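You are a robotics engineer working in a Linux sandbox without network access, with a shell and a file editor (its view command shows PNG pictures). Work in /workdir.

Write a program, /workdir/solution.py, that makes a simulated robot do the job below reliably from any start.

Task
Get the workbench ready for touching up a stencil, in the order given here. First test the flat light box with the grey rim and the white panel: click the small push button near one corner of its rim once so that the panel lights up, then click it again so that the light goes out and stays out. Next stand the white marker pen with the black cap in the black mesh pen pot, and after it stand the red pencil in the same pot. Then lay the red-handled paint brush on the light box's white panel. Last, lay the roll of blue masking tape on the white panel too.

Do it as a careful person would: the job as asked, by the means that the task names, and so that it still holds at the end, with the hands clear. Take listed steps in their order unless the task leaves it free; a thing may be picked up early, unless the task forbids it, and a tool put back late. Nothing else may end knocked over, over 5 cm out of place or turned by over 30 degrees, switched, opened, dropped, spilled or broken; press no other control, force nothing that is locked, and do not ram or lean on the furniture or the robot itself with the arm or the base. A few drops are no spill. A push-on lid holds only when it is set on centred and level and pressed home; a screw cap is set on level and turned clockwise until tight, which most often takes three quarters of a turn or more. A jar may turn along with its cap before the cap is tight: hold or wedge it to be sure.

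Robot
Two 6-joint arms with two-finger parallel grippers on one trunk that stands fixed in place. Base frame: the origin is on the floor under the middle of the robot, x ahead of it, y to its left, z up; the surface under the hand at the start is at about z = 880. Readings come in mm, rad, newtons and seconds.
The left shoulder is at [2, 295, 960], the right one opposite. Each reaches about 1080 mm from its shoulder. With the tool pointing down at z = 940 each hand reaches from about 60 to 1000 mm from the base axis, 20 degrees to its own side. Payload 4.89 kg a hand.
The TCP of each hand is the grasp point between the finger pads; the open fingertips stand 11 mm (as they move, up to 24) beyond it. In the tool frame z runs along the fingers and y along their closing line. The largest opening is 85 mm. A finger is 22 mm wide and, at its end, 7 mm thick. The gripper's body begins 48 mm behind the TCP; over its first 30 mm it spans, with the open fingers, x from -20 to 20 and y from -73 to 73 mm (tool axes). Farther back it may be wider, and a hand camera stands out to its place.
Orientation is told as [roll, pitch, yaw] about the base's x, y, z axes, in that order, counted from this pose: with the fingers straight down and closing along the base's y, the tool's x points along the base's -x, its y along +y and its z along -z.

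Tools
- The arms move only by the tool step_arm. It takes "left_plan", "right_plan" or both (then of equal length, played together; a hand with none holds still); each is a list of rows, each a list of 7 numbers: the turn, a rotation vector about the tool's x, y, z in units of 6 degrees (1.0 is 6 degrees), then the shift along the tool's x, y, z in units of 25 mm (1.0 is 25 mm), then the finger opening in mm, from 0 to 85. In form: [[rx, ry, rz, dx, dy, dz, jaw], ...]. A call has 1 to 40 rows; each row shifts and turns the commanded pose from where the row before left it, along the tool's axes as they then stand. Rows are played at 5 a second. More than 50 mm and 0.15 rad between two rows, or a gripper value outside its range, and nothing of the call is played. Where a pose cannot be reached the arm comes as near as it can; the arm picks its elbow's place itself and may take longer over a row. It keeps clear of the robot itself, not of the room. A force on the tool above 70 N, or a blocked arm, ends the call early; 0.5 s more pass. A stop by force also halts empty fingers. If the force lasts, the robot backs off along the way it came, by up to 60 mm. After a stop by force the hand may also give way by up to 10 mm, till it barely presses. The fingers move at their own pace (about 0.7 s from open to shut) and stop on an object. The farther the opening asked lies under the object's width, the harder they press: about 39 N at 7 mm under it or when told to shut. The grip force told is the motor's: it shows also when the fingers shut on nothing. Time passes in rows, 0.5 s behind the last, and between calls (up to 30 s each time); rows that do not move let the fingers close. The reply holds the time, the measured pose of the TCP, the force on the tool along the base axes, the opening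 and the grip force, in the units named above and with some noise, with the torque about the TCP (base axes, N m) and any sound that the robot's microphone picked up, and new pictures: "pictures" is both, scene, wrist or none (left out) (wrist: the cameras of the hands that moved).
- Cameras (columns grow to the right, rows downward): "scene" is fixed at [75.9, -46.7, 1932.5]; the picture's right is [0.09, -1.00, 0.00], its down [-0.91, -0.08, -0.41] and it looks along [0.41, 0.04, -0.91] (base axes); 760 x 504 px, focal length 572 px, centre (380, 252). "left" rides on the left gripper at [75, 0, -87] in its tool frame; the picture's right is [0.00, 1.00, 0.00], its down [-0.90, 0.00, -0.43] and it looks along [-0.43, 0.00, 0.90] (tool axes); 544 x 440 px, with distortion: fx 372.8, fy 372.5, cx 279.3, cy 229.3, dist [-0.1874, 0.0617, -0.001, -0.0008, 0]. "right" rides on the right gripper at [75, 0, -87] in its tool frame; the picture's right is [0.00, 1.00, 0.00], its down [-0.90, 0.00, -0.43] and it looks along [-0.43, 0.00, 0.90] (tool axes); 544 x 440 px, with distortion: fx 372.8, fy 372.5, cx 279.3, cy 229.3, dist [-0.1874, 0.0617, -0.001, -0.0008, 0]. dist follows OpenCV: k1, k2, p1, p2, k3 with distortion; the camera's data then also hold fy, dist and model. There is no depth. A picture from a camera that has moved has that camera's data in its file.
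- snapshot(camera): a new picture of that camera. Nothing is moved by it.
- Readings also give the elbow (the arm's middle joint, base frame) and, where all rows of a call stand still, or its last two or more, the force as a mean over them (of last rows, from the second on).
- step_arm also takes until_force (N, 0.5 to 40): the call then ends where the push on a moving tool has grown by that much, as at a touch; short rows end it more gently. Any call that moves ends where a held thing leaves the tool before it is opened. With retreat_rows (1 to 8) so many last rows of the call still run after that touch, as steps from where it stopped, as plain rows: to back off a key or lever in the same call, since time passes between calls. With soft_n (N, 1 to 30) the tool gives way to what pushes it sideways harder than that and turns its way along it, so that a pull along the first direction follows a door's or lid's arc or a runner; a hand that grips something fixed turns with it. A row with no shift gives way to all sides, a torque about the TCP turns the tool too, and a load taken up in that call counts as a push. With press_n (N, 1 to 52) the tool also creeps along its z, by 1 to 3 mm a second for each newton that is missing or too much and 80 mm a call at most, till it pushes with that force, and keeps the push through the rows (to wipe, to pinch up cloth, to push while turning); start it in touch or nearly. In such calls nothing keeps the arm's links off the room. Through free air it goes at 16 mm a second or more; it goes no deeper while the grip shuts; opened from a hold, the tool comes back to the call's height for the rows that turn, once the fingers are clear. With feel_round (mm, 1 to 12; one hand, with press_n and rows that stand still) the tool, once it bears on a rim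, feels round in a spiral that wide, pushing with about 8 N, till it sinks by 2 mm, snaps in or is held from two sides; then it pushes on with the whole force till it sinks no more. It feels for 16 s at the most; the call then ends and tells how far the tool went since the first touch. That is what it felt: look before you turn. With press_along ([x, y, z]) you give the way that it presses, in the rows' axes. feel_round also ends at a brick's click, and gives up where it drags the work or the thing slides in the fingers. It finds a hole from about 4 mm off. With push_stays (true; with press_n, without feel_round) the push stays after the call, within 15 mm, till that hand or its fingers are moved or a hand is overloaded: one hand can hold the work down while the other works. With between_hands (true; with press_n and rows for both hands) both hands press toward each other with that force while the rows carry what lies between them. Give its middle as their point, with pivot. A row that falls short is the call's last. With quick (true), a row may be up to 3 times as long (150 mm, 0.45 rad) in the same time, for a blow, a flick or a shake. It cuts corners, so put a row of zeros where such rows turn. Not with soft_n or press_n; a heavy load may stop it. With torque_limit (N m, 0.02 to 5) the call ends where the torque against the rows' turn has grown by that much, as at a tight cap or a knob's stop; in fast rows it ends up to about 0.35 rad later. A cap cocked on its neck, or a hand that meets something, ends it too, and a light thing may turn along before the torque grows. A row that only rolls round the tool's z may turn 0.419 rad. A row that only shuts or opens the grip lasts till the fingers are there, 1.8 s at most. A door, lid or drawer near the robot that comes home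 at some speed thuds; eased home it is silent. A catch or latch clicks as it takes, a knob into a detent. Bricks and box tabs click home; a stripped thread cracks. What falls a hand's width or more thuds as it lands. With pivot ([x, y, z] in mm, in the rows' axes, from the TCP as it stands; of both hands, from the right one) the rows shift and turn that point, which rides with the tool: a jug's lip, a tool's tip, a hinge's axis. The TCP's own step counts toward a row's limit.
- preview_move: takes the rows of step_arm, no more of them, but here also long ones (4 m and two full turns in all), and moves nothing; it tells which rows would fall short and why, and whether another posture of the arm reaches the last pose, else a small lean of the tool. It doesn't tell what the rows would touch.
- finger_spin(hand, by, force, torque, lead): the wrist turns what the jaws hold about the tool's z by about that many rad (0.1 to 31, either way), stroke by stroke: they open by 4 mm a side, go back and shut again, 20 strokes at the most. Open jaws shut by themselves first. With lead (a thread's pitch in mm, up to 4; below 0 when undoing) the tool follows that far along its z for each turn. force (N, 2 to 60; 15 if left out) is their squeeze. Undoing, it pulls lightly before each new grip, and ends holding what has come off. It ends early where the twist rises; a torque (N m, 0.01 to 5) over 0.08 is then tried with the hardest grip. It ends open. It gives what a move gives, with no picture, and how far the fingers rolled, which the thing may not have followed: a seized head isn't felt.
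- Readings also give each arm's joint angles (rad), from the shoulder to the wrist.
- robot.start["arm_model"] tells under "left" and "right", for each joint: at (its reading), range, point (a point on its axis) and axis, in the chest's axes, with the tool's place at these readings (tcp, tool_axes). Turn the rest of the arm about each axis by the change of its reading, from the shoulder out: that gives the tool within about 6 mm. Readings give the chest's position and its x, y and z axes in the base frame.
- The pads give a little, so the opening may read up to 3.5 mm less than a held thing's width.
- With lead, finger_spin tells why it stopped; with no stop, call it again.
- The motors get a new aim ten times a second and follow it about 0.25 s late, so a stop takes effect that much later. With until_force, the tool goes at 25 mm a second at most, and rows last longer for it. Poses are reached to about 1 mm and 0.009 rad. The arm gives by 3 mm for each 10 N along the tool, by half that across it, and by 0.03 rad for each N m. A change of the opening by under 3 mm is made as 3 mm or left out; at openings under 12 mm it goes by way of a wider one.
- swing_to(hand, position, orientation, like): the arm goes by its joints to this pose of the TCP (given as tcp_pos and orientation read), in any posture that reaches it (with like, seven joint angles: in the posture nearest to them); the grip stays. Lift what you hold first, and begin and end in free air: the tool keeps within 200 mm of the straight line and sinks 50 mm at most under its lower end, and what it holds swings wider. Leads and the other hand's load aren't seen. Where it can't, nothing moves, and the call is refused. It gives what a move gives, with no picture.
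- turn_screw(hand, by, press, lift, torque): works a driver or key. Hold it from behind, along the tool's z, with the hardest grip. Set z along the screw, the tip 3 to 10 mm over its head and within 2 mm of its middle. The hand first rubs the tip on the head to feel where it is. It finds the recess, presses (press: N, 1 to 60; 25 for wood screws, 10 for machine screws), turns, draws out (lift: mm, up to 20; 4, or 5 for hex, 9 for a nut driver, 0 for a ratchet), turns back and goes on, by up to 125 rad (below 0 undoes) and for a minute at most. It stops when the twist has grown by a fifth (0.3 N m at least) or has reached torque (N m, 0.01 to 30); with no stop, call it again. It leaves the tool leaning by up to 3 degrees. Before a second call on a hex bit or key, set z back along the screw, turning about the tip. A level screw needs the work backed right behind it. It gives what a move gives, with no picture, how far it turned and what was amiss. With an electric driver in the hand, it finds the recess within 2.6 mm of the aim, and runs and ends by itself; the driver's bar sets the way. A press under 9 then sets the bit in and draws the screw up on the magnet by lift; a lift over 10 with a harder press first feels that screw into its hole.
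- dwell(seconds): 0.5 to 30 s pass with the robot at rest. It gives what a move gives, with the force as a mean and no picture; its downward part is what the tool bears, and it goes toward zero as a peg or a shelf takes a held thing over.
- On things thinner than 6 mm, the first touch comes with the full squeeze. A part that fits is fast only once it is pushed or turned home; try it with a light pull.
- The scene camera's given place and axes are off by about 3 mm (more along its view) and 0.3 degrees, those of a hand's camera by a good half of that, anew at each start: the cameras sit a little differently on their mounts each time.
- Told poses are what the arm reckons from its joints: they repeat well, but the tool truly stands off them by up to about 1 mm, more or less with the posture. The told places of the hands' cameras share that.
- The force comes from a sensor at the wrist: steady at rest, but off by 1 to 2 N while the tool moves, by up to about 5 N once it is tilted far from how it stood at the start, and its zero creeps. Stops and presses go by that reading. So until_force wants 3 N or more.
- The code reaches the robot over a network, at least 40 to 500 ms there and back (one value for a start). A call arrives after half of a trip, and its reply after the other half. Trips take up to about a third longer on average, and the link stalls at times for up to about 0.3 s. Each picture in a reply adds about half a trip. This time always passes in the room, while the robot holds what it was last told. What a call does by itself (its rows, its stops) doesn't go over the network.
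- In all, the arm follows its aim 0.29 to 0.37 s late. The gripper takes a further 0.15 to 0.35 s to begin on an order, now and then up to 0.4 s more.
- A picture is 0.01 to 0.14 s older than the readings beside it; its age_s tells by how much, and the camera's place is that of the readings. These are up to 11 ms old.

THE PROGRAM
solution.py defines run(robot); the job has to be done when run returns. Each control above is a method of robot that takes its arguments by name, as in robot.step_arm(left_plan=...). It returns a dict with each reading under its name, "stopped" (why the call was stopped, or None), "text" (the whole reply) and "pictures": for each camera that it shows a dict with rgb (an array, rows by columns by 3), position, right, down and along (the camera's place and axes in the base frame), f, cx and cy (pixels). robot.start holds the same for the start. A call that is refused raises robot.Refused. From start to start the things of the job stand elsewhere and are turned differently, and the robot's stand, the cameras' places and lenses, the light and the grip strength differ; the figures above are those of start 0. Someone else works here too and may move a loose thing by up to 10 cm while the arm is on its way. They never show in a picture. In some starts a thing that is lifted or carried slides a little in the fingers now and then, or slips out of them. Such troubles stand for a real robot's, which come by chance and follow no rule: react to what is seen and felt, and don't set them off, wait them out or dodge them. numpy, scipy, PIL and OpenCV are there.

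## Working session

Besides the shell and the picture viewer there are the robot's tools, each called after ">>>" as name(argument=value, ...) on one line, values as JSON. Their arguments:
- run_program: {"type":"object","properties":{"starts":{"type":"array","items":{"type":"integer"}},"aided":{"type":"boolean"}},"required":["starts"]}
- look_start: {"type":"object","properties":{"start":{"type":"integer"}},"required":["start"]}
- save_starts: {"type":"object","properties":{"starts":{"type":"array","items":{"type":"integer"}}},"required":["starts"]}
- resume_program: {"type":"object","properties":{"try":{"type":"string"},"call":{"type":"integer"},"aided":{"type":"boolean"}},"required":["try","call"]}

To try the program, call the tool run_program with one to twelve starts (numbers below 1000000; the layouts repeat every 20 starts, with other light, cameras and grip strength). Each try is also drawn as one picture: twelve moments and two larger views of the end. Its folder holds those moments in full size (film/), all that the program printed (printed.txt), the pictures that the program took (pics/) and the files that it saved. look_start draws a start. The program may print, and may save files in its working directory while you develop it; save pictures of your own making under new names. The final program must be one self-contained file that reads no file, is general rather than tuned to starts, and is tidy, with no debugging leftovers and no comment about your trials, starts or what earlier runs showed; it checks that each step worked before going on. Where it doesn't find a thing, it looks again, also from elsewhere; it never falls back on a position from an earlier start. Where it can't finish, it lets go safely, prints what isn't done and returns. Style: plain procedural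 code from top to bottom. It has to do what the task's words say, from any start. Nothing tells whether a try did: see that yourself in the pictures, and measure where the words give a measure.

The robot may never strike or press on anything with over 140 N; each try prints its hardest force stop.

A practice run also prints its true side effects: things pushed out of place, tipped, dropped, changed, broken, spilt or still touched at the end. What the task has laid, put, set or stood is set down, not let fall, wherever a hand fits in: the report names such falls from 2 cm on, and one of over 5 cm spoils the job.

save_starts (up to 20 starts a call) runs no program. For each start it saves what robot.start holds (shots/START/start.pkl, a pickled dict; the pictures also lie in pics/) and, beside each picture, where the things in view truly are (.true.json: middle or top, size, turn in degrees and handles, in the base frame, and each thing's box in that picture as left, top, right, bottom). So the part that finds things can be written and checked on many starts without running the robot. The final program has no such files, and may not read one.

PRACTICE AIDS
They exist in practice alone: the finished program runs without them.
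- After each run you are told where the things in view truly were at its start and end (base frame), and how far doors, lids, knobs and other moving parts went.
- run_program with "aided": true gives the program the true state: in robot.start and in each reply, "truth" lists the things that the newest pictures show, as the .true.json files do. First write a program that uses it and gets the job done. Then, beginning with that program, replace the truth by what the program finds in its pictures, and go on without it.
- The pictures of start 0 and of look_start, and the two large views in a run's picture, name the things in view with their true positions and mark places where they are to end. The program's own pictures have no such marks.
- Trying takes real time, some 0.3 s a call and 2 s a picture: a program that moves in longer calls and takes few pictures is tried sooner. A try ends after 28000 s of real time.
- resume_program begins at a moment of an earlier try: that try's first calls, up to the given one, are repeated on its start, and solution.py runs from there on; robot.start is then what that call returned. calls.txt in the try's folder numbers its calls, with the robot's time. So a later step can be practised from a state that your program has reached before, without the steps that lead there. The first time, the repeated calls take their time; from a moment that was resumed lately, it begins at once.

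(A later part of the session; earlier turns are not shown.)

```bash
cd /workdir && sed -n 480,920p solution.py
```

```text
    level = rgb.max(axis=2)
    maps = np.float32([2.4 * ramp(r - g, 0.25, 1.1) * ramp(g - b, 0.6, 0.4),
                       ramp(b - g, 0.1, 0.3) * ramp(b - r, 0.2, 0.45),
                       2.2 * ramp(np.log(level + 1), np.log(150), np.log(40)) * ramp(np.abs(r - b), 0.55, 0.2),
                       ramp(level, 100, 55),
                       ramp(np.abs(r - b), 0.3, 0.14) * ramp(np.abs(r - g), 0.3, 0.18) * ramp(level, 70, 110),
                       ramp(g - r, 0.1, 0.2) * ramp(b - g, 0.1, 0.03) * ramp(level, 70, 110)])
    maps[:, hidden > 0] = np.nan
    return {**picture, "colours": maps}


def colour_at(view, colour, points):
    """How much of this colour shows at each point; NaN where the point can't be seen."""
    _, height, width = view["colours"].shape
    column, row, _ = project(view, points)
    row = np.float32(np.clip(row, 0, height - 2) + np.float32(colour * height))
    values = cv2.remap(view["colours"].reshape(-1, width), np.clip(column, 0, width - 2).reshape(len(points), -1),
                       row.reshape(len(points), -1), cv2.INTER_LINEAR)
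    return values.reshape(column.shape)


# ---------------------------------------------------------------- outlines

def outline(name):
    """A thing's edges in its own axes, as rows of colour, then twice a point and its outward direction.

    A row counts only as far as both of its edges show, which tells a thin thing from a border.
    """
    def edge(colour, point, outward):
        return [colour, *point, *outward, *point, *outward]

    def span(colour, a, b):
        way = unit(np.subtract(b, a))
        return [colour, *a, *-way, *b, *way]

    def across(colour, places, halves):
        return [span(colour, (a, -h, 0), (a, h, 0)) for a, h in zip(places, np.broadcast_to(halves, len(places)))]

    def lengthwise(colour, a, b, height):
        return [edge(colour, (a, 0, height), (-1, 0, 0)), edge(colour, (b, 0, height), (1, 0, 0))]

    circle = [heading(angle) for angle in np.radians(np.arange(0, 360, 18))]
    if name == "marker":
        rows = (across(PALE, np.linspace(-60, 20, 8), 8.5) + across(BLACK, np.linspace(31, 60, 6), 8.5)
                + lengthwise(PALE, -66, 26, 6) + lengthwise(BLACK, 26, 66, 6))
    elif name == "pencil":
        rows = (across(RED, np.linspace(-58, 70, 14), 3.8) + lengthwise(RED, -63, 75, 2)
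                + across(PALE, [-70], 3.8) + lengthwise(PALE, -76, -63, 2))
    elif name == "brush":
        rows = (across(RED, [-100, -85, -70, -50, -30, -15, -5, 5], [13, 15, 14.5, 12, 10.5, 16, 20, 23])
                + across(BLACK, np.linspace(56, 104, 6), 26) + lengthwise(RED, -112, 13, 5)
                + lengthwise(BLACK, 50, 110, 5))
    elif name == "tape":
        face = TAPE_WIDTH / 2 * UP
        rows = [span(BLUE, face + TAPE_CORE * out, face + TAPE_OUTER * out) for out in circle]
    elif name == "pot":
        rim = (POT_RIM - BENCH) * UP
        rows = [span(DARK, rim - POT_RADIUS * out, rim + POT_RADIUS * out) for out in circle[:10]]
        rows += [edge(DARK, rim + POT_RADIUS * out, out) for out in circle]
    elif name == "rim":
        rim = (POT_RIM - BENCH) * UP
        rows = [[DARK, *rim + POT_RADIUS * out, *out, *rim + POT_RADIUS * out - 3 * UP, *out] for out in circle]
    elif name == "button":
        rows = [span(DARK, -8 * out, 8 * out) for out in circle[:10]]
    elif name == "iron":
        rows = [edge(TEAL, (a, s * half, 0), (0, s, 0)) for s in (-1, 1)
                for a, half in ((-120, 56), (-90, 54), (-50, 49), (-10, 43), (30, 35), (70, 25), (110, 14))]
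        rows += [edge(TEAL, (-134, s * b, 20), (-1, 0, 0)) for s in (-1, 1) for b in (26, 32, 38, 44)]
        rows += [edge(PALE, (a, s * 15, 120), (0, s, 0)) for s in (-1, 1) for a in (-90, -50, -10)]
    else:
        (a, b), steps = BOX[0], np.linspace(-0.9, 0.9, 10)
        rows = [edge(PALE, (s * a, t * b, 0), (s, 0, 0)) for s in (-1, 1) for t in steps]
        rows += [edge(PALE, (t * a, s * b, 0), (0, s, 0)) for s in (-1, 1) for t in steps]
    rows = np.float32(rows)
    return rows[:, 0], rows[:, 1:].reshape(-1, 2, 2, 3)


def contrasts(view, name, middles, directions, margin):
    """For each pose and each row of the outline: its colour just inside less that just outside."""
    colours, edges = OUTLINES[name]
    if name == "tape":
        first, third = np.cross([0, 1, 0], directions), directions
    else:
        first, third = directions, view["position"] - middles if name in PENS else UP
    second = np.cross(third, first)
    axes = np.stack([first, second, np.cross(first, second)], axis=1)
    axes = np.float32(axes / np.linalg.norm(axes, axis=2, keepdims=True))
    points, outward = ((edges[:, :, k].reshape(-1, 3) @ axes).reshape(len(axes), -1, 2, 3) for k in (0, 1))
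    points += np.float32(middles)[:, None, None]
    inner = outer = points
    if name in PENS:
        # A pen's ends are crossed as the camera sees them, however steeply it stands.
        ray = np.float32(third / np.linalg.norm(third, axis=1, keepdims=True))[:, None, None]
        outward -= ray * (outward * ray).sum(axis=3, keepdims=True)
        outward /= np.linalg.norm(outward, axis=3, keepdims=True)
    if name in WALLS:
        # Where a side wall faces the camera, the outline runs along the wall's foot.
        facing = ((np.float32(view["position"]) - points) * outward).sum(axis=3) > 0
        facing &= np.linalg.norm(edges[:, :, 0], axis=2) > TAPE_OUTER
        wall = axes[:, None, None, 2] * WALLS[name]
        outer = points - facing[..., None] * wall
        inner = points - wall - outward if name == "pot" else outer
    width = np.linalg.norm(edges[:, 0, 0] - edges[:, 1, 0], axis=1)
    inset = np.float32(np.where(width > 0, np.minimum(margin, width / 2), margin))[:, None, None]
    inside = colour_at(view, colours[:, None], inner - inset * outward)
    if name == "pencil":
        # A highlight may run along its middle.
        inside = np.maximum(inside, colour_at(view, colours[:, None], inner - outward))
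    steps = inside - colour_at(view, colours[:, None], outer + np.float32(margin) * outward)
    steps = np.clip(steps.min(axis=2), -0.3, 1)
    if name == "pot":
        # Its thin rim shows only against a light ground.
        return np.hstack([steps, np.clip(2 * contrasts(view, "rim", middles, directions, margin), 0, 1)])
    return steps


def scores(view, name, middles, directions, margin):
    """How well each pose explains the view; a pen counts by the length that it shows."""
    batches = [contrasts(view, name, middles[k:k + 4000], directions[k:k + 4000], margin)
               for k in range(0, len(middles), 4000)]
    score = np.nan_to_num(np.vstack(batches) - 0.2).mean(axis=1)
    if name in PENS:
        rays = middles - view["position"]
        score *= np.linalg.norm(np.cross(rays, directions), axis=1) / np.linalg.norm(rays, axis=1)
    return score


def refine(view, name, middle, direction, shifts, turns):
    """Fits a pose that may vary along `shifts` and `turns`: (middle, direction, contrast, share in view, score)."""
    moves = np.array([[*s, 0, 0, 0] for s in shifts] + [[0, 0, 0, *t] for t in turns])
    pixel = np.linalg.norm(middle - view["position"]) / view["f"]
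    random = np.random.default_rng(0)
    mean, spread = np.zeros(len(moves)), np.eye(len(moves))
    for margin in np.geomspace(4 + pixel, 0.6 + pixel, 12):
        tries = np.clip(random.multivariate_normal(mean, spread, 300), -4, 4)
        poses = np.hstack([middle, direction]) + tries @ moves
        best = tries[np.argsort(-scores(view, name, poses[:, :3], poses[:, 3:], margin))[:30]]
        spread = 0.3 * spread + 0.7 * (best - mean).T @ (best - mean) / len(best)
        mean = best.mean(axis=0)
    middle, direction = middle + (mean @ moves)[:3], unit(direction + (mean @ moves)[3:])
    steps = contrasts(view, name, middle[None], direction[None], 2 + pixel)[0]
    shown = ~np.isnan(steps)
    return (middle, direction, steps[shown].mean() if shown.any() else 0.0, shown.mean(),
            scores(view, name, middle[None], direction[None], 2 + pixel)[0])


def best_fit(view, name, middles, directions, margin, freedom):
    """Refines the likeliest of these poses, and gives the best fit."""
    score = scores(view, name, middles, directions, margin)
    fits = []
    for _ in range(4):
        k = score.argmax()
        fits.append(refine(view, name, middles[k], directions[k], *freedom(middles[k], directions[k])))
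        score[(np.linalg.norm(middles - middles[k], axis=1) < 25) & (directions @ directions[k] > 0.9)] = -1
    return max(fits, key=lambda fit: fit[4])


def accept(fit, least):
    """The pose (middle, direction) of a fit that shows well enough, else None."""
    return fit[:2] if fit[2] > least and fit[3] > 0.35 else None


def leaning_rolls(view, places):
    """Middles and axes of a roll that leans on something, at those places of a grid that have blue round them."""
    blue = cv2.blur(np.nan_to_num(colour_at(view, BLUE, places)), (23, 23))
    places = places[blue >= np.sort(blue, axis=None)[-min(400, blue.size)]][:400]
    tilts, azimuths = np.radians(np.mgrid[25:66:10, 0:360:15].reshape(2, -1))
    axes = np.column_stack([np.sin(tilts) * np.cos(azimuths), np.sin(tilts) * np.sin(azimuths), np.cos(tilts)])
    heights = BENCH + TAPE_OUTER * np.sin(tilts) + TAPE_WIDTH / 2 * np.cos(tilts)
    middles = places[:, None] * [1, 1, 0] + heights[:, None] * UP
    return middles.reshape(-1, 3), np.tile(axes, (len(places), 1))


def is_lookalike(view, name, fit):
    """Tells whether a fit may be of something else: paint on the bench, a teal tool or the brush's red handle."""
    middle, direction, _, share, _ = fit
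    if share < 0.7 and (name == "iron" or name == "pencil" and np.linalg.norm(middle - view["position"]) > 700):
        return True
    return (name == "pencil" and "brush" in seen and abs(direction @ seen["brush"][1]) > 0.85
            and gap_between(body(name, middle, direction), body("brush", *seen["brush"])) < -7)


def find(view, name, near=None, reach=0.0):
    """Searches a view for a resting thing, on all the bench or near a point: (middle, direction) or None."""
    colour, height, cell, angles, least = SEARCH[name]
    area = grid(*(WORK_AREA if near is None else (near[:2] - reach, near[:2] + reach)), cell)
    area[..., 2] = height + (BENCH if name in ("box", "button") else ground(area))
    if colour is None:
        places = area.reshape(-1, 3)
    else:
        shade = np.nan_to_num(colour_at(view, colour, area))
        places = area[shade - cv2.blur(shade, (15, 15)) > 0.2]
    if name in seen:
        places = np.vstack([places, seen[name][0]])
    if not len(places):
        return None
    middles = np.repeat(places, len(angles), axis=0)
    directions = np.tile([UP] if name == "tape" else [heading(a) for a in np.radians(angles)], (len(places), 1))
    if name == "pencil":
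        # Glare may hide its middle, so it is sought from two other points.
        middles = np.vstack([middles - 30 * directions, middles + 30 * directions])
        directions = np.vstack([directions, directions])

    def freedom(middle, direction, spread=cell):
        ray = middle - view["position"]
        if name == "tape" and np.linalg.norm(ray) < 500:
            return [*spread * np.eye(3)[:2], 6 * unit(ray)], 0.12 * np.eye(3)[:2]
        along, across, _ = flat_axes(direction).T
        return [spread * along, spread * across], [0.04 * across] if len(angles) > 1 else []

    fit = best_fit(view, name, middles, directions, cell, freedom)
    if name in seen:
        # A thing is taken to be where it was unless another place fits clearly better.
        kept = refine(view, name, *seen[name], *freedom(*seen[name], 3.5))
        if kept[4] > fit[4] - 0.1 and accept(kept, 0.8 * least):
            return kept[:2]
    if name == "tape" and not accept(fit, least):
        fit = best_fit(view, name, *leaning_rolls(view, area), cell, freedom)
    return None if is_lookalike(view, name, fit) else accept(fit, least)


def find_standing(view, name, pot):
    """Searches a view for a pen that leans or stands upright in the pot at this point: (middle, direction) or None."""
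    length, width, _ = SIZE[name]
    room = POT_RADIUS - 2 - width / 2
    floor = grid((-room, -room), (room, room), 5.0).reshape(-1, 3)
    floor = floor[np.linalg.norm(floor, axis=1) < room]
    rim = np.array([room * heading(angle) for angle in np.radians(np.arange(0, 360, 8))])
    feet = np.vstack([np.repeat(floor, len(rim), axis=0), floor]) + (POT_FLOOR + width / 6) * UP
    rising = np.vstack([np.tile(rim, (len(floor), 1)), floor]) + POT_RIM * UP - feet
    rising /= np.linalg.norm(rising, axis=1, keepdims=True)
    middles = feet + rising * length / 2 + pot * [1, 1, 0]
    fit = best_fit(view, name, np.vstack([middles, middles]), np.vstack([rising, -rising]), 3.0,
                   lambda *_: (0.7 * np.eye(3)[:2], 0.005 * np.eye(3)[:2]))
    return accept(fit, 0.3 if name == "marker" else 0.55)


def find_held(view, hand):
    """Fits a held pen, which may have slid or swung between the pads: (middle, direction) or None."""
    p, R = hand_pose(hand)
    held = state["held"][hand]
    x, y, z = R.T
    pads = np.array([0.0, 0.0, 12.0])
    swings = [R @ turn([0, angle, 0]) for angle in np.radians(np.arange(-66, 67, 3))]
    slides = [a * x + b * z for a in range(-28, 29, 4) for b in range(-28, 29, 4)]
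    middles = np.array([p + R @ pads + swing @ (held["middle"] - pads) + slide for swing in swings for slide in slides])
    directions = np.repeat([swing @ held["direction"] for swing in swings], len(slides), axis=0)

    def freedom(_, direction, spread=3.0):
        return [spread * x, 0.5 * y, spread * z], [0.013 * spread * np.cross(y, direction)]

    fit = best_fit(view, held["name"], middles, directions, 3.0, freedom)
    as_taken = p + R @ held["middle"], R @ held["direction"]
    kept = refine(view, held["name"], *as_taken, *freedom(*as_taken, 1.5))
    return kept[4] > fit[4] - 0.1 and accept(kept, 0.4) or accept(fit, 0.4)


OUTLINES = {name: outline(name) for name in (*SEARCH, "rim")}


# ---------------------------------------------------------------- looking

def snapshot(camera):
    reply = state["robot"].snapshot(camera=camera)
    return with_colours(camera, reply["pictures"][camera])


def note(name, fit, rough=False):
    """Keeps a thing's pose; a rough one only if the thing has moved. Pens in the pot go with the pot."""
    if name in seen:
        moved = (fit[0] - seen[name][0]) * [1, 1, 0]
        if rough and np.linalg.norm(moved) < 16 and (name == "tape" or abs(fit[1] @ seen[name][1]) > 0.995):
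            return
        for pen in state["standing"] if name == "pot" else ():
            seen[pen] = (seen[pen][0] + moved, seen[pen][1])
    seen[name] = fit


def lying():
    """The things that are neither in the pot nor in a hand."""
    busy = state["standing"] | {held["name"] for held in state["held"].values() if held}
    return [name for name in THINGS if name not in busy]


def see_in_pot(view, name):
    """Tells whether a view shows this pen standing in the pot, and notes how it leans."""
    pot = find(view, "pot", seen["pot"][0], 130)
    fit = pot and find_standing(view, name, pot[0])
    if fit:
        note("pot", pot, rough=True)
        seen[name] = (fit[0] + seen["pot"][0] - pot[0], fit[1])
        state["standing"].add(name)
    return fit is not None


def survey(view):
    """Notes what a picture of the scene camera shows; gives the names of those things."""
    found = []
    for name in lying():
        fit = find(view, name)
        if fit and all(np.linalg.norm(fit[0] - place) > 25 for place in state["ruled out"].get(name, ())):
            note(name, fit, rough=True)
            found.append(name)
    return found + [name for name in PENS if name in state["standing"] and see_in_pot(view, name)]


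def look(hand, name, near, reach):
    """Looks for a thing with a hand's camera, and places its neighbours better; tells whether it shows."""
    view = snapshot(hand)
    fit = find(view, name, near, reach)
    if fit:
        note(name, fit, rough=name in ("box", "iron"))
        for neighbour in lying():
            if neighbour in seen and neighbour not in (name, "box", "iron"):
                closer = find(view, neighbour, seen[neighbour][0], 20)
                if closer and np.linalg.norm((closer[0] - seen[neighbour][0])[:2]) < 15:
                    note(neighbour, closer)
    return fit is not None


def aim_camera(hand, target, distance, tilts, tried=(), across=None):
    """Takes an empty hand to where its camera sees `target`, from another side than the rays in `tried`.

    With `across`, it looks partly along that direction. Gives the ray, or None.
    """
    state["jaw"][hand] = 85
    room, options = surroundings(hand, 85), []
    for rank, tilt in enumerate(np.radians(tilts)):
        for azimuth in np.radians(np.arange(0, 360, 15)):
            R = leaning(azimuth, tilt)
            ray = R @ CAMERA_RAY
            p = target - R @ CAMERA - distance * ray
            side_on = 0.55 if across is None else abs(ray @ across)
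            if side_on > 0.3 and all(ray @ old < 0.97 for old in tried) and (gap := clearance(room, [(p, R)])) > 15:
                merit = min(gap, 50) + 60 * min(side_on, 0.55) - 8 * rank - 5 * spin_needed(hand, p, R)
                options.append((merit, p, R, ray))
    for _, p, R, ray in sorted(options, key=lambda option: -option[0])[:3]:
        if travel(hand, p, R):
            return ray
    return None


def look_from_above(name, spot):
    """Brings the nearer hand, or else the other, over a spot and looks there for a thing."""
    for hand in sorted(SIDE, key=lambda hand: -SIDE[hand] * (spot[1] - 60)):
        if park(other(hand)) and aim_camera(hand, spot, 480 if name == "box" else 330, (0, -15, 20, 35)) is not None:
            return look(hand, name, spot, 260)
    return False


def clear_view():
    for hand in SIDE:
        park(hand)
    return snapshot("scene")


def locate(name):
    """Finds a thing with the scene camera, or else by going over the bench with the hands' cameras."""
    if name in survey(clear_view()):
        return True
    spots = [seen.pop(name)[0]] if name in seen else []
    spots += [np.array([x, y, BENCH]) for x in (330.0, 600.0) for y in (-60.0, -330.0, 220.0)]
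    if any(look_from_above(name, spot) for spot in spots):
        return True
    state["ruled out"].pop(name, None)
    return name in survey(clear_view())


def stands_in_pot(name):
    """Looks for a pen in the pot, with the scene camera and then with the hands' cameras from several sides."""
    if see_in_pot(clear_view(), name):
        return True
    tried = []
    for hand in (*SIDE, *SIDE):
        park(other(hand))
        ray = aim_camera(hand, np.array([*seen["pot"][0][:2], POT_RIM - 20]), 300, (10, 25, 0), tried)
        if ray is not None:
            tried.append(ray)
            if see_in_pot(snapshot(hand), name):
                return True
    state["standing"].discard(name)
    seen.pop(name, None)
    return False


# ---------------------------------------------------------------- the light

def button_place():
    return seen["box"][0] + flat_axes(seen["box"][1]) @ BUTTON


def choose_press():
    """A hand, tool axes and the fingertip's point in the tool frame for pressing the button, or None."""
    button, options = button_place(), []
    for hand in SIDE:
        room = surroundings(hand, 0, ["box"])
        for tilt in np.radians([0, 12, 24]):
            for azimuth in np.radians([0, 30, 60]):
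                R, tip = leaning(azimuth, tilt), np.array([9.0 * np.sign(tilt), 0, fingertip(0)])
                p = button - R @ tip
                if clearance(room, [(p + [15, side, 80], R) for side in (-15, 15)]) > -15:
                    options.append((min(clearance(room, [(p, R)]), 10) - 20 * tilt - 3 * azimuth, hand, R, tip))
    return max(options, key=lambda option: option[0])[1:] if options else None


def sight_button(hand, R, tip):
    """Goes over the button and places the box by it: the view from there, or None."""
    state["jaw"][hand] = 0
    for _ in range(3):
        expected = button_place()
        if not travel(hand, expected - R @ tip + 70 * UP, R):
            return None
        view = snapshot(hand)
        fit = find(view, "button", expected, 45)
        if not fit:
            return None
        seen["box"] = (seen["box"][0] + (fit[0] - expected) * [1, 1, 0], seen["box"][1])
        if np.linalg.norm((fit[0] - expected)[:2]) < 12:
            return view
    return None


def glow(hand, view):
    """The panel's brightness times that of the fingers over it, each against what lies round the panel.

    The camera's exposure cancels out, and the fingers show the light even where the panel is overexposed.
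    """
    levels = view["rgb"].max(axis=2)
    points = grid(button_place()[:2] - 140, button_place()[:2] + 50, 4.0).reshape(-1, 3) + BOX_TOP * UP
    panel = levels[pixels_at(view, points[within(points, PANEL, -8)])]
    around = levels[pixels_at(view, points[within(points, PANEL, 60) & ~within(points, PANEL, 8)])]
    fingers = levels[pixels_at(view, placed(gripper_shape(0)[0], *hand_pose(hand))[:, :3])]
    return np.median(panel) * fingers.mean() / np.median(around) ** 2


def click(hand, R, tip, force):
    """Presses the button with up to this force and lets it go; tells whether a click was heard."""
    touch = button_place() - R @ tip
    if move(hand, touch + 8 * UP, R, step=5, until_force=6):
        heard = False
    else:
```

```bash
cd /workdir && sed -n 920,1360p solution.py
```

```text
    else:
        move(hand, touch - (4 + 0.35 * force) * UP, R, step=1 + force / 40, until_force=force)
        heard = "click" in state["now"]["text"]
    move(hand, touch + 70 * UP, R, step=12)
    return heard


def test_light():
    """Clicks the light on and off again, judging each click by the panel's glow."""
    force, threshold, was_lit = 6.0, None, False
    for _ in range(4):
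        plan = locate("box") and choose_press()
        view = plan and sight_button(*plan)
        for _ in range(6):
            if not view:
                break
            threshold = threshold or 1.45 * glow(plan[0], view)
            lit = glow(plan[0], view) > threshold
            if was_lit and not lit:
                return True
            was_lit = lit
            heard = click(*plan, force)
            view = sight_button(*plan)
            if view and not heard and lit == (glow(plan[0], view) > threshold):
                force = min(2 * force, 40.0)
    return False


# ---------------------------------------------------------------- picking up

def grasps(name):
    """Yields ways to take a thing: (cost, TCP, tool axes, width at the grip)."""
    middle, direction = seen[name]
    if name == "tape":
        for angle in np.radians(np.arange(0, 360, 15)):
            along = unit(np.cross(direction, heading(angle)))
            out = np.cross(along, direction)
            p = middle + out * (TAPE_OUTER + TAPE_INNER) / 2 + direction * (TAPE_WIDTH / 2 - 20 + fingertip(20))
            # Whatever props up the roll's high side must not get between the fingers.
            for camera_side in (along, -along):
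                yield 70 * out[2], p, tool_axes(camera_side, -direction), TAPE_OUTER - TAPE_INNER
    elif name == "brush":
        for cost, place, width in ((0, 32, 51), (6, -42, 25), (8, -70, 29)):
            for flip, camera_side in ((0, direction), (2, -direction)):
                p = middle + place * direction
                p[2] = ground(p) + 1.5 + fingertip(width)
                yield cost + flip, p, tool_axes(camera_side, -UP), width
    else:
        # A pen is taken near its top end, with the fingers leaning toward the end that will be its foot.
        length, width, _ = SIZE[name]
        for flip, foot in zip((5, 0) if name == "marker" else (0, 2), (direction, -direction)):
            for tilt in (10, 20, 25, 30, 35, 40):
                for deeper in (0, 6):
                    R = leaning(np.arctan2(-foot[1], -foot[0]), -np.radians(tilt))
                    corner = middle - foot * (length / 2 - deeper - (22 if name == "marker" else 30))
                    corner[2] = ground(corner) + 1
                    yield flip + abs(tilt - 30) / 5 + deeper / 3, corner - R @ [-11, 0, fingertip(width)], R, width


def choose_grasp(name):
    """The best way to take a thing: (hand, TCP, tool axes, width, opening), or None."""
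    # A long thing that has been missed again and again needs more room, and is drawn clear if it has none.
    least = 1 + 2 * np.clip(len(state["missed"]) - 1, 0, 3) * (name in SIZE)
    options = []
    for hand in SIDE:
        here, axes = hand_pose(hand)
        for extra, tight in ((20, 0), (12, 7)):
            for cost, p, R, width in grasps(name):
                room = surroundings(hand, width + extra, [name] + ["box"] * int(ground(p) > BENCH))
                approach = [(p - back * R[:, 2], R) for back in (0, 20, 50, 100)]
                gap = clearance(room, [*approach, (p + LIFT[name] * UP, R)])
                cost += tight + 3 * (hand == ("right" if name == "tape" else "left")) + 2 * angle_between(axes, R)
                cost += 3 * (np.linalg.norm(here - p) > 160)
                cost += 10 * sum(np.linalg.norm(p - old) < 25 and old_hand == hand for old_hand, old in state["missed"])
                if gap > least:
                    options.append((min(gap, 14) - cost, hand, p, R, width, width + extra))
            if options and max(option[0] for option in options) > 0:
                break
    return max(options, key=lambda option: option[0])[1:] if options else None


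def hold(hand, name, middle, direction):
    """Keeps how a thing sits in a hand, in the tool frame."""
    p, R = hand_pose(hand)
    state["held"][hand] = {**(state["held"][hand] or {"from": (p, R), "width": state["now"][hand + "_opening"]}),
                           "name": name, "middle": R.T @ (middle - p), "direction": R.T @ direction,
                           "shape": placed(body(name, middle, direction), -R.T @ p, R.T)}


def holding(hand):
    """Tells whether the hand still has its thing, and forgets one that it has lost."""
    if state["held"][hand] and state["now"]["stopped"]:
        play(hand, [hand_pose(hand)] * 4)
    if state["held"][hand] and state["now"][hand + "_opening"] < 0.3 * state["held"][hand]["width"]:
        state["held"][hand] = None
    return state["held"][hand] is not None


def let_go(hand, back=70.0):
    """Opens the fingers and draws the hand back along them."""
    set_jaw(hand, min(85.0, state["now"][hand + "_opening"] + 22))
    state["held"][hand] = None
    shift(hand, -back * hand_pose(hand)[1][:, 2], step=15)


def put_back(hand):
    """Sets a held thing down where it was taken, or else right where the hand is."""
    p, R = state["held"][hand]["from"]
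    travel(hand, p + 35 * UP, R)
    if holding(hand):
        shift(hand, (BENCH + 5 - hand_pose(hand)[0][2]) * UP, step=3, until_force=6)
        let_go(hand)


def lift_free(hand, unloaded):
    """Lifts the held thing straight up, and higher while something drags at it; sets it down if it stays caught."""
    p, R = hand_pose(hand)
    least = LIFT[state["held"][hand]["name"]]
    for height in least + np.array([0, 0, 20, 40, 60, 60]):
        stopped = move(hand, p + height * UP, R, step=3)
        drag = np.linalg.norm(force_at_rest(hand) - unloaded)
        if not holding(hand):
            return False
        if not stopped and drag < 3:
            return True
    put_back(hand)
    return False


def close_in(hand, name, p, R, width):
    """Goes from above a thing down to it and lifts it, unless it has moved meanwhile."""
    middle, direction = seen[name]
    unloaded = force_at_rest(hand)
    if move(hand, p - 8 * R[:, 2], R, step=5, until_force=6):
        return False
    fit = find(snapshot(hand), name, middle, 30)
    if not fit or (np.abs(R.T @ (fit[0] - middle)) > [10, 6, 10]).any() or abs(fit[1] @ direction) < 0.99:
        return False
    move(hand, p, R, step=2, until_force=4)
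    if name == "pencil":
        shift(hand, -5 * UP, step=0.8, until_force=3)
        shift(hand, 0.6 * UP)
    order = state["jaw"][hand]
    set_jaw(hand, 0)
    if not 0.6 * width < state["now"][hand + "_opening"] < width + 5:
        set_jaw(hand, order)
        return False
    if name in SIZE:
        # The closing fingers have lined the thing up with themselves.
        side = R[:, 1]
        middle, direction = middle - side * (side @ (middle - p)), unit(direction - side * (side @ direction))
    hold(hand, name, middle, direction)
    return lift_free(hand, unloaded)


def choose_stroke(name):
    """How to draw a long thing sideways: (hand, TCP with the fingertips on it, tool axes, direction), or None."""
    middle, direction = seen[name]
    across, options = flat_axes(direction)[:, 1], []
    for hand in SIDE:
        room = surroundings(hand, 0, [name])
        for away in (across, -across):
            freed = body(name, middle + 50 * away, direction)
            space = min(gap_to(freed, room["prisms"]), gap_between(freed, room["spheres"]), 30)
            for place in (0, 20, -30, 50):
                p = middle + place * direction + 7.5 * away + (SIZE[name][2] / 2 + fingertip(0)) * UP
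                for R in (tool_axes(away, -UP), tool_axes(-away, -UP)):
                    gap = clearance(room, [(p + 25 * UP, R), (p + 25 * away, R), (p + 60 * UP, R)])
                    if gap > 2 and within(freed[:, :3], BENCH_TOP, -10).all():
                        merit = space + min(gap, 10) - 0.05 * abs(place) - spin_needed(hand, p, R)
                        options.append((merit, hand, p, R, away))
    return max(options, key=lambda option: option[0])[1:] if options else None


def draw_clear(name, hand, p, R, away):
    """Draws a long thing away from what hems it in, with the shut fingertips pressed lightly on its top.

    A pen would roll back from under them in one long stroke, so the strokes begin at one place and grow by degrees.
    """
    middle, strokes = seen[name][0], [4, 7, 12, 22, 25]
    state["jaw"][hand] = 0
    if not (park(other(hand)) and travel(hand, p + 60 * UP, R) and look(hand, name, middle, 30)):
        return
    aside = away @ (seen[name][0] - middle)
    p = p + aside * away
    for _ in range(8):
        if not strokes or abs(aside) > 8 or move(hand, p + 20 * UP, R, step=10):
            break
        move(hand, p - SIZE[name][2] * UP, R, step=2, until_force=3)
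        if hand_pose(hand)[0][2] > p[2] + 3:
            # The fingertips have caught on what is beside it.
            p = p + away
        else:
            shift(hand, strokes.pop(0) * away, step=1.5, press_n=3)
        shift(hand, 20 * UP, step=5)
    shift(hand, 40 * UP, step=10)


def pick(name):
    """Takes up a thing that has been located: the hand that holds it, or None."""
    sighted = None
    for _ in range(7):
        plan = choose_grasp(name)
        if not plan:
            stroke = sighted and name in SIZE and choose_stroke(name)
            if stroke:
                draw_clear(name, *stroke)
            if sighted or not look_from_above(name, seen[name][0]):
                return None
            sighted = "from above"
            continue
        hand, p, R, width, opening = plan
        above = p - 100 * R[:, 2]
        state["jaw"][hand] = opening
        if sighted == hand and is_at(hand, above, R, 15, 0.15):
            if not move(hand, above, R, step=8) and close_in(hand, name, p, R, width):
                del seen[name]
                return hand
            state["missed"].append((hand, p))
            move(hand, above, R, step=15)
        elif not (park(other(hand)) and travel(hand, above, R)):
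            state["missed"].append((hand, p))
            return None
        if not look(hand, name, seen[name][0], 130):
            state["ruled out"].setdefault(name, []).append(seen[name][0])
            return None
        sighted = hand
    return None


# ---------------------------------------------------------------- standing a pen in the pot

def hover_height():
    """How far above its place in the pot a pen has to be to pass over all that is there."""
    return 150.0 if state["standing"] else 125.0


def choose_release(hand, blocked):
    """The pose in which the held pen stands in the pot, leaning a little away from the hand, or None."""
    held = state["held"][hand]
    length, width, _ = SIZE[held["name"]]
    down = held["direction"] * np.sign(held["direction"] @ held["middle"])
    foot = held["middle"] + down * length / 2
    floor = np.array([*seen["pot"][0][:2], POT_FLOOR])
    full, empty = surroundings(hand, width, ["pot"], loaded=True), surroundings(hand, width + 22, ["pot"])
    offsets = [np.zeros(3)] + [radius * heading(angle) for radius in ((9, 17) if state["standing"] else (6,))
                               for angle in np.radians(np.arange(0, 360, 45))]
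    options = []
    for azimuth in np.radians(np.arange(0, 360, 15)):
        R = leaning(azimuth, np.arctan2(down[0], down[2]) - np.radians(12))
        if clearance(empty, [(floor - R @ foot + hover_height() * UP, R)]) < 5:
            continue
        for offset in offsets:
            p = floor + offset - R @ foot
            gap = min(clearance(full, [(p + rise * UP, R) for rise in (14, 45, 75, 95, hover_height())]),
                      clearance(empty, [(p - back * R[:, 2], R) for back in (0, 35, 70)]) + 4)
            cost = 3 * spin_needed(hand, p, R) + 0.01 * np.linalg.norm(p - hand_pose(hand)[0])
            cost += 0.1 * np.linalg.norm(offset) + 8 * sum(np.linalg.norm(p - old) < 10 for old in blocked)
            if gap > 0:
                options.append((min(gap, 16) - cost, p, R, gap))
    return max(options, key=lambda option: option[0])[1:3] if options else None


def check_from_side(hand, tried):
    """Has the free hand's camera place the pot and the pen that hangs over it."""
    watcher, name = other(hand), state["held"][hand]["name"]
    for attempt in range(3):
        if attempt or not tried:
            target = np.array([*seen["pot"][0][:2], POT_RIM + 25])
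            ray = aim_camera(watcher, target, 390, (25, 10, 38), tried, across=hand_pose(hand)[1][:, 1])
            if ray is None:
                break
            tried.append(ray)
        view = snapshot(watcher)
        if not holding(hand):
            break
        pot, pen = find(view, "pot", seen["pot"][0], 130), None
        if pot:
            note("pot", pot)
            pen = find_held(view, hand)
        if pen:
            hold(hand, name, *pen)
            return True
    return False


def stand(name, hand):
    """Lowers the held pen into the pot till it touches the floor, and lets it go there."""
    tried, blocked, checked = [], [], False
    for _ in range(8):
        plan = holding(hand) and choose_release(hand, blocked)
        if not plan:
            break
        p, R = plan
        over = p + hover_height() * UP
        if checked and is_at(hand, over, R, 30, 0.3):
            if not move(hand, over, R, step=8) and not move(hand, p + 30 * UP, R, step=5, until_force=4):
                move(hand, p - 45 * UP, R, step=1.5, until_force=3)
            if not holding(hand):
                break
            pot = refine(snapshot(other(hand)), "pot", *seen["pot"], 2 * np.eye(3)[:2], [])
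            if hand_pose(hand)[0][2] < p[2] + 35 and pot[2] > 0.45:
                held = state["held"][hand]
                seen[name] = (p + R @ held["middle"], R @ held["direction"])
                state["standing"].add(name)
                let_go(hand)
                return stands_in_pot(name)
            blocked.append(p)
            move(hand, over, R, step=8)
        elif not travel(hand, over, R):
            blocked.append(p)
            if not (holding(hand) and park(other(hand))):
                break
            tried, checked = [], False
            continue
        checked = holding(hand) and check_from_side(hand, tried)
        if not checked:
            break
    return False


# ---------------------------------------------------------------- laying a thing on the panel

def on_panel(name):
    middle, direction = seen[name]
    return bool(within(body(name, middle, direction)[:, :3], PANEL, -5).all()) and middle[2] < BOX_TOP + 25


def choose_spot(hand, blocked):
    """The pose in which the held thing lies flat on a free part of the panel, or None."""
    held = state["held"][hand]
    centre, axes = seen["box"][0], flat_axes(seen["box"][1])
    # The brush goes to the right front, which leaves the left for the tape.
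    liked = np.array([20.0, 95.0, 0.0] if held["name"] == "tape" else [-55.0, -45.0, 0.0])
    room, options = surroundings(hand, state["now"][hand + "_opening"] + 22, ["box"], loaded=True), []
    for azimuth in np.radians(np.arange(0, 360, 30)):
        R = axes @ leaning(azimuth, 0.0)
        for place in [liked, *grid((-60, -100), (60, 101), 50).reshape(-1, 3)]:
            p = centre + axes @ place - R @ held["middle"]
            shape = placed(held["shape"], p, R)
            p[2] += BOX_TOP - (shape[:, 2] - shape[:, 3]).min()
            if within(shape[:, :3], PANEL, -24).all() and (gap := clearance(room, [(p, R), (p + 100 * UP, R)])) > 5:
                cost = 4 * spin_needed(hand, p, R) + 0.1 * np.linalg.norm(place - liked)
                cost += 20 * sum(np.linalg.norm(p - old) < 40 for old in blocked)
                options.append((min(gap, 20) - cost, p, R))
    return max(options, key=lambda option: option[0])[1:] if options else None


def lay(name, hand):
    """Lowers the held thing till the panel bears it, lets it go and sees that it lies there."""
    blocked = []
    for _ in range(4):
        plan = holding(hand) and choose_spot(hand, blocked)
        if not plan:
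            break
        p, R = plan
        blocked.append(p)
        if not travel(hand, p + 35 * UP, R):
            continue
        touched = move(hand, p - 10 * UP, R, step=2, until_force=4)
        if holding(hand) and hand_pose(hand)[0][2] > p[2] + 5:
            # A thing that has swung in the fingers touches early, and is pressed level.
            touched = move(hand, p - 10 * UP, R, step=2, until_force=9)
        if not holding(hand):
            break
        held = state["held"][hand]
        box = find(snapshot("scene"), "box")
        if box:
            note("box", box, rough=True)
        inside = within(placed(held["shape"], p, R)[:, :3], PANEL, -12).all()
        if touched and inside and hand_pose(hand)[0][2] < p[2] + 22:
            let_go(hand, back=100.0)
            return look(hand, name, p + R @ held["middle"], 60) and on_panel(name)
        move(hand, p + 35 * UP, R, step=8)
    return False


# ---------------------------------------------------------------- the job

def bring(name):
    """Gets one thing to where it belongs, beginning anew if it is missed, moved or lost."""
    state["missed"], state["ruled out"] = [], {}
    for attempt in range(9):
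        view = clear_view()
        # A pen that has slipped from the fingers may have dropped into the pot.
        if name in PENS and attempt and see_in_pot(view, name):
            return True
        found = name in survey(view)
        if name in PENS and "pot" not in seen and not locate("pot"):
            return False
        if not found and not locate(name):
            return name in PENS and stands_in_pot(name)
        hand = pick(name)
        if hand and (stand if name in PENS else lay)(name, hand):
            return True
        if hand and holding(hand):
            park(other(hand))
            put_back(hand)
    return False


def still_in_place(name, shown):
    if name in PENS:
        return name in shown or stands_in_pot(name)
    return (name in shown or locate(name)) and on_panel(name)


def run(robot):
    seen.clear()
    state.update({"robot": robot, "now": robot.start, "jaw": dict.fromkeys(SIDE, 85.0), "held": dict.fromkeys(SIDE),
                  "tint": dict.fromkeys(["scene", *SIDE], np.ones(3)), "standing": set(), "missed": [],
                  "ruled out": {}})
    todo = dict(STEPS)
    try:
        box = find(with_colours("scene", robot.start["pictures"]["scene"]), "box")
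        if box:
            note("box", box)
        # The arms have to know the tall things before they come down among them.
        for name in ("box", "iron", "pot"):
            if name not in seen:
                locate(name)
        for name in STEPS:
            if not (test_light() if name == "light" else bring(name)):
                break
            del todo[name]
        if not todo:
            shown = survey(clear_view())
            for name in ("marker", "pencil", "brush", "tape"):
                if not still_in_place(name, shown) and not bring(name):
                    todo[name] = STEPS[name]
    except robot.Refused as refusal:
        print("The robot refused a call:", refusal)
    for hand in SIDE:
        if holding(hand):
            put_back(hand)
        park(hand)
    print("Not done: " + "; ".join(todo.values()) + "." if todo else "All steps are done.")
```

```bash
cd /workdir && cp solution.py dev/final_v4.py && python3 - <<'E'
import ast,re
src=open('solution.py').read()
t=ast.parse(src)
defs=[n.name for n in t.body if isinstance(n,ast.FunctionDef)]
names=[n.id for n in ast.walk(t) if isinstance(n,ast.Name) and isinstance(n.ctx,ast.Load)]
print("unused funcs",[d for d in defs if d not in names and d!='run'])
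tops=[x.id for n in t.body if isinstance(n,ast.Assign) for tg in n.targets for x in ast.walk(tg) if isinstance(x,ast.Name)]
print("unused consts",[d for d in tops if d not in names])
import builtins
stored={n.id for n in ast.walk(t) if isinstance(n,ast.Name) and isinstance(n.ctx,ast.Store)}|set(defs)|{a.arg for n in ast.walk(t) if isinstance(n,ast.arguments) for a in n.args+n.kwonlyargs+([n.vararg] if n.vararg else [])+([n.kwarg] if n.kwarg else [])}|{n.name for n in ast.walk(t) if isinstance(n,ast.FunctionDef)}
print("undefined",{n for n in names if n not in stored and not hasattr(builtins,n)})
E
```

```text
unused funcs []
unused consts []
undefined {'np', 'cv2', 'lru_cache', 'cdist', 'refusal', 'Rotation'}
```

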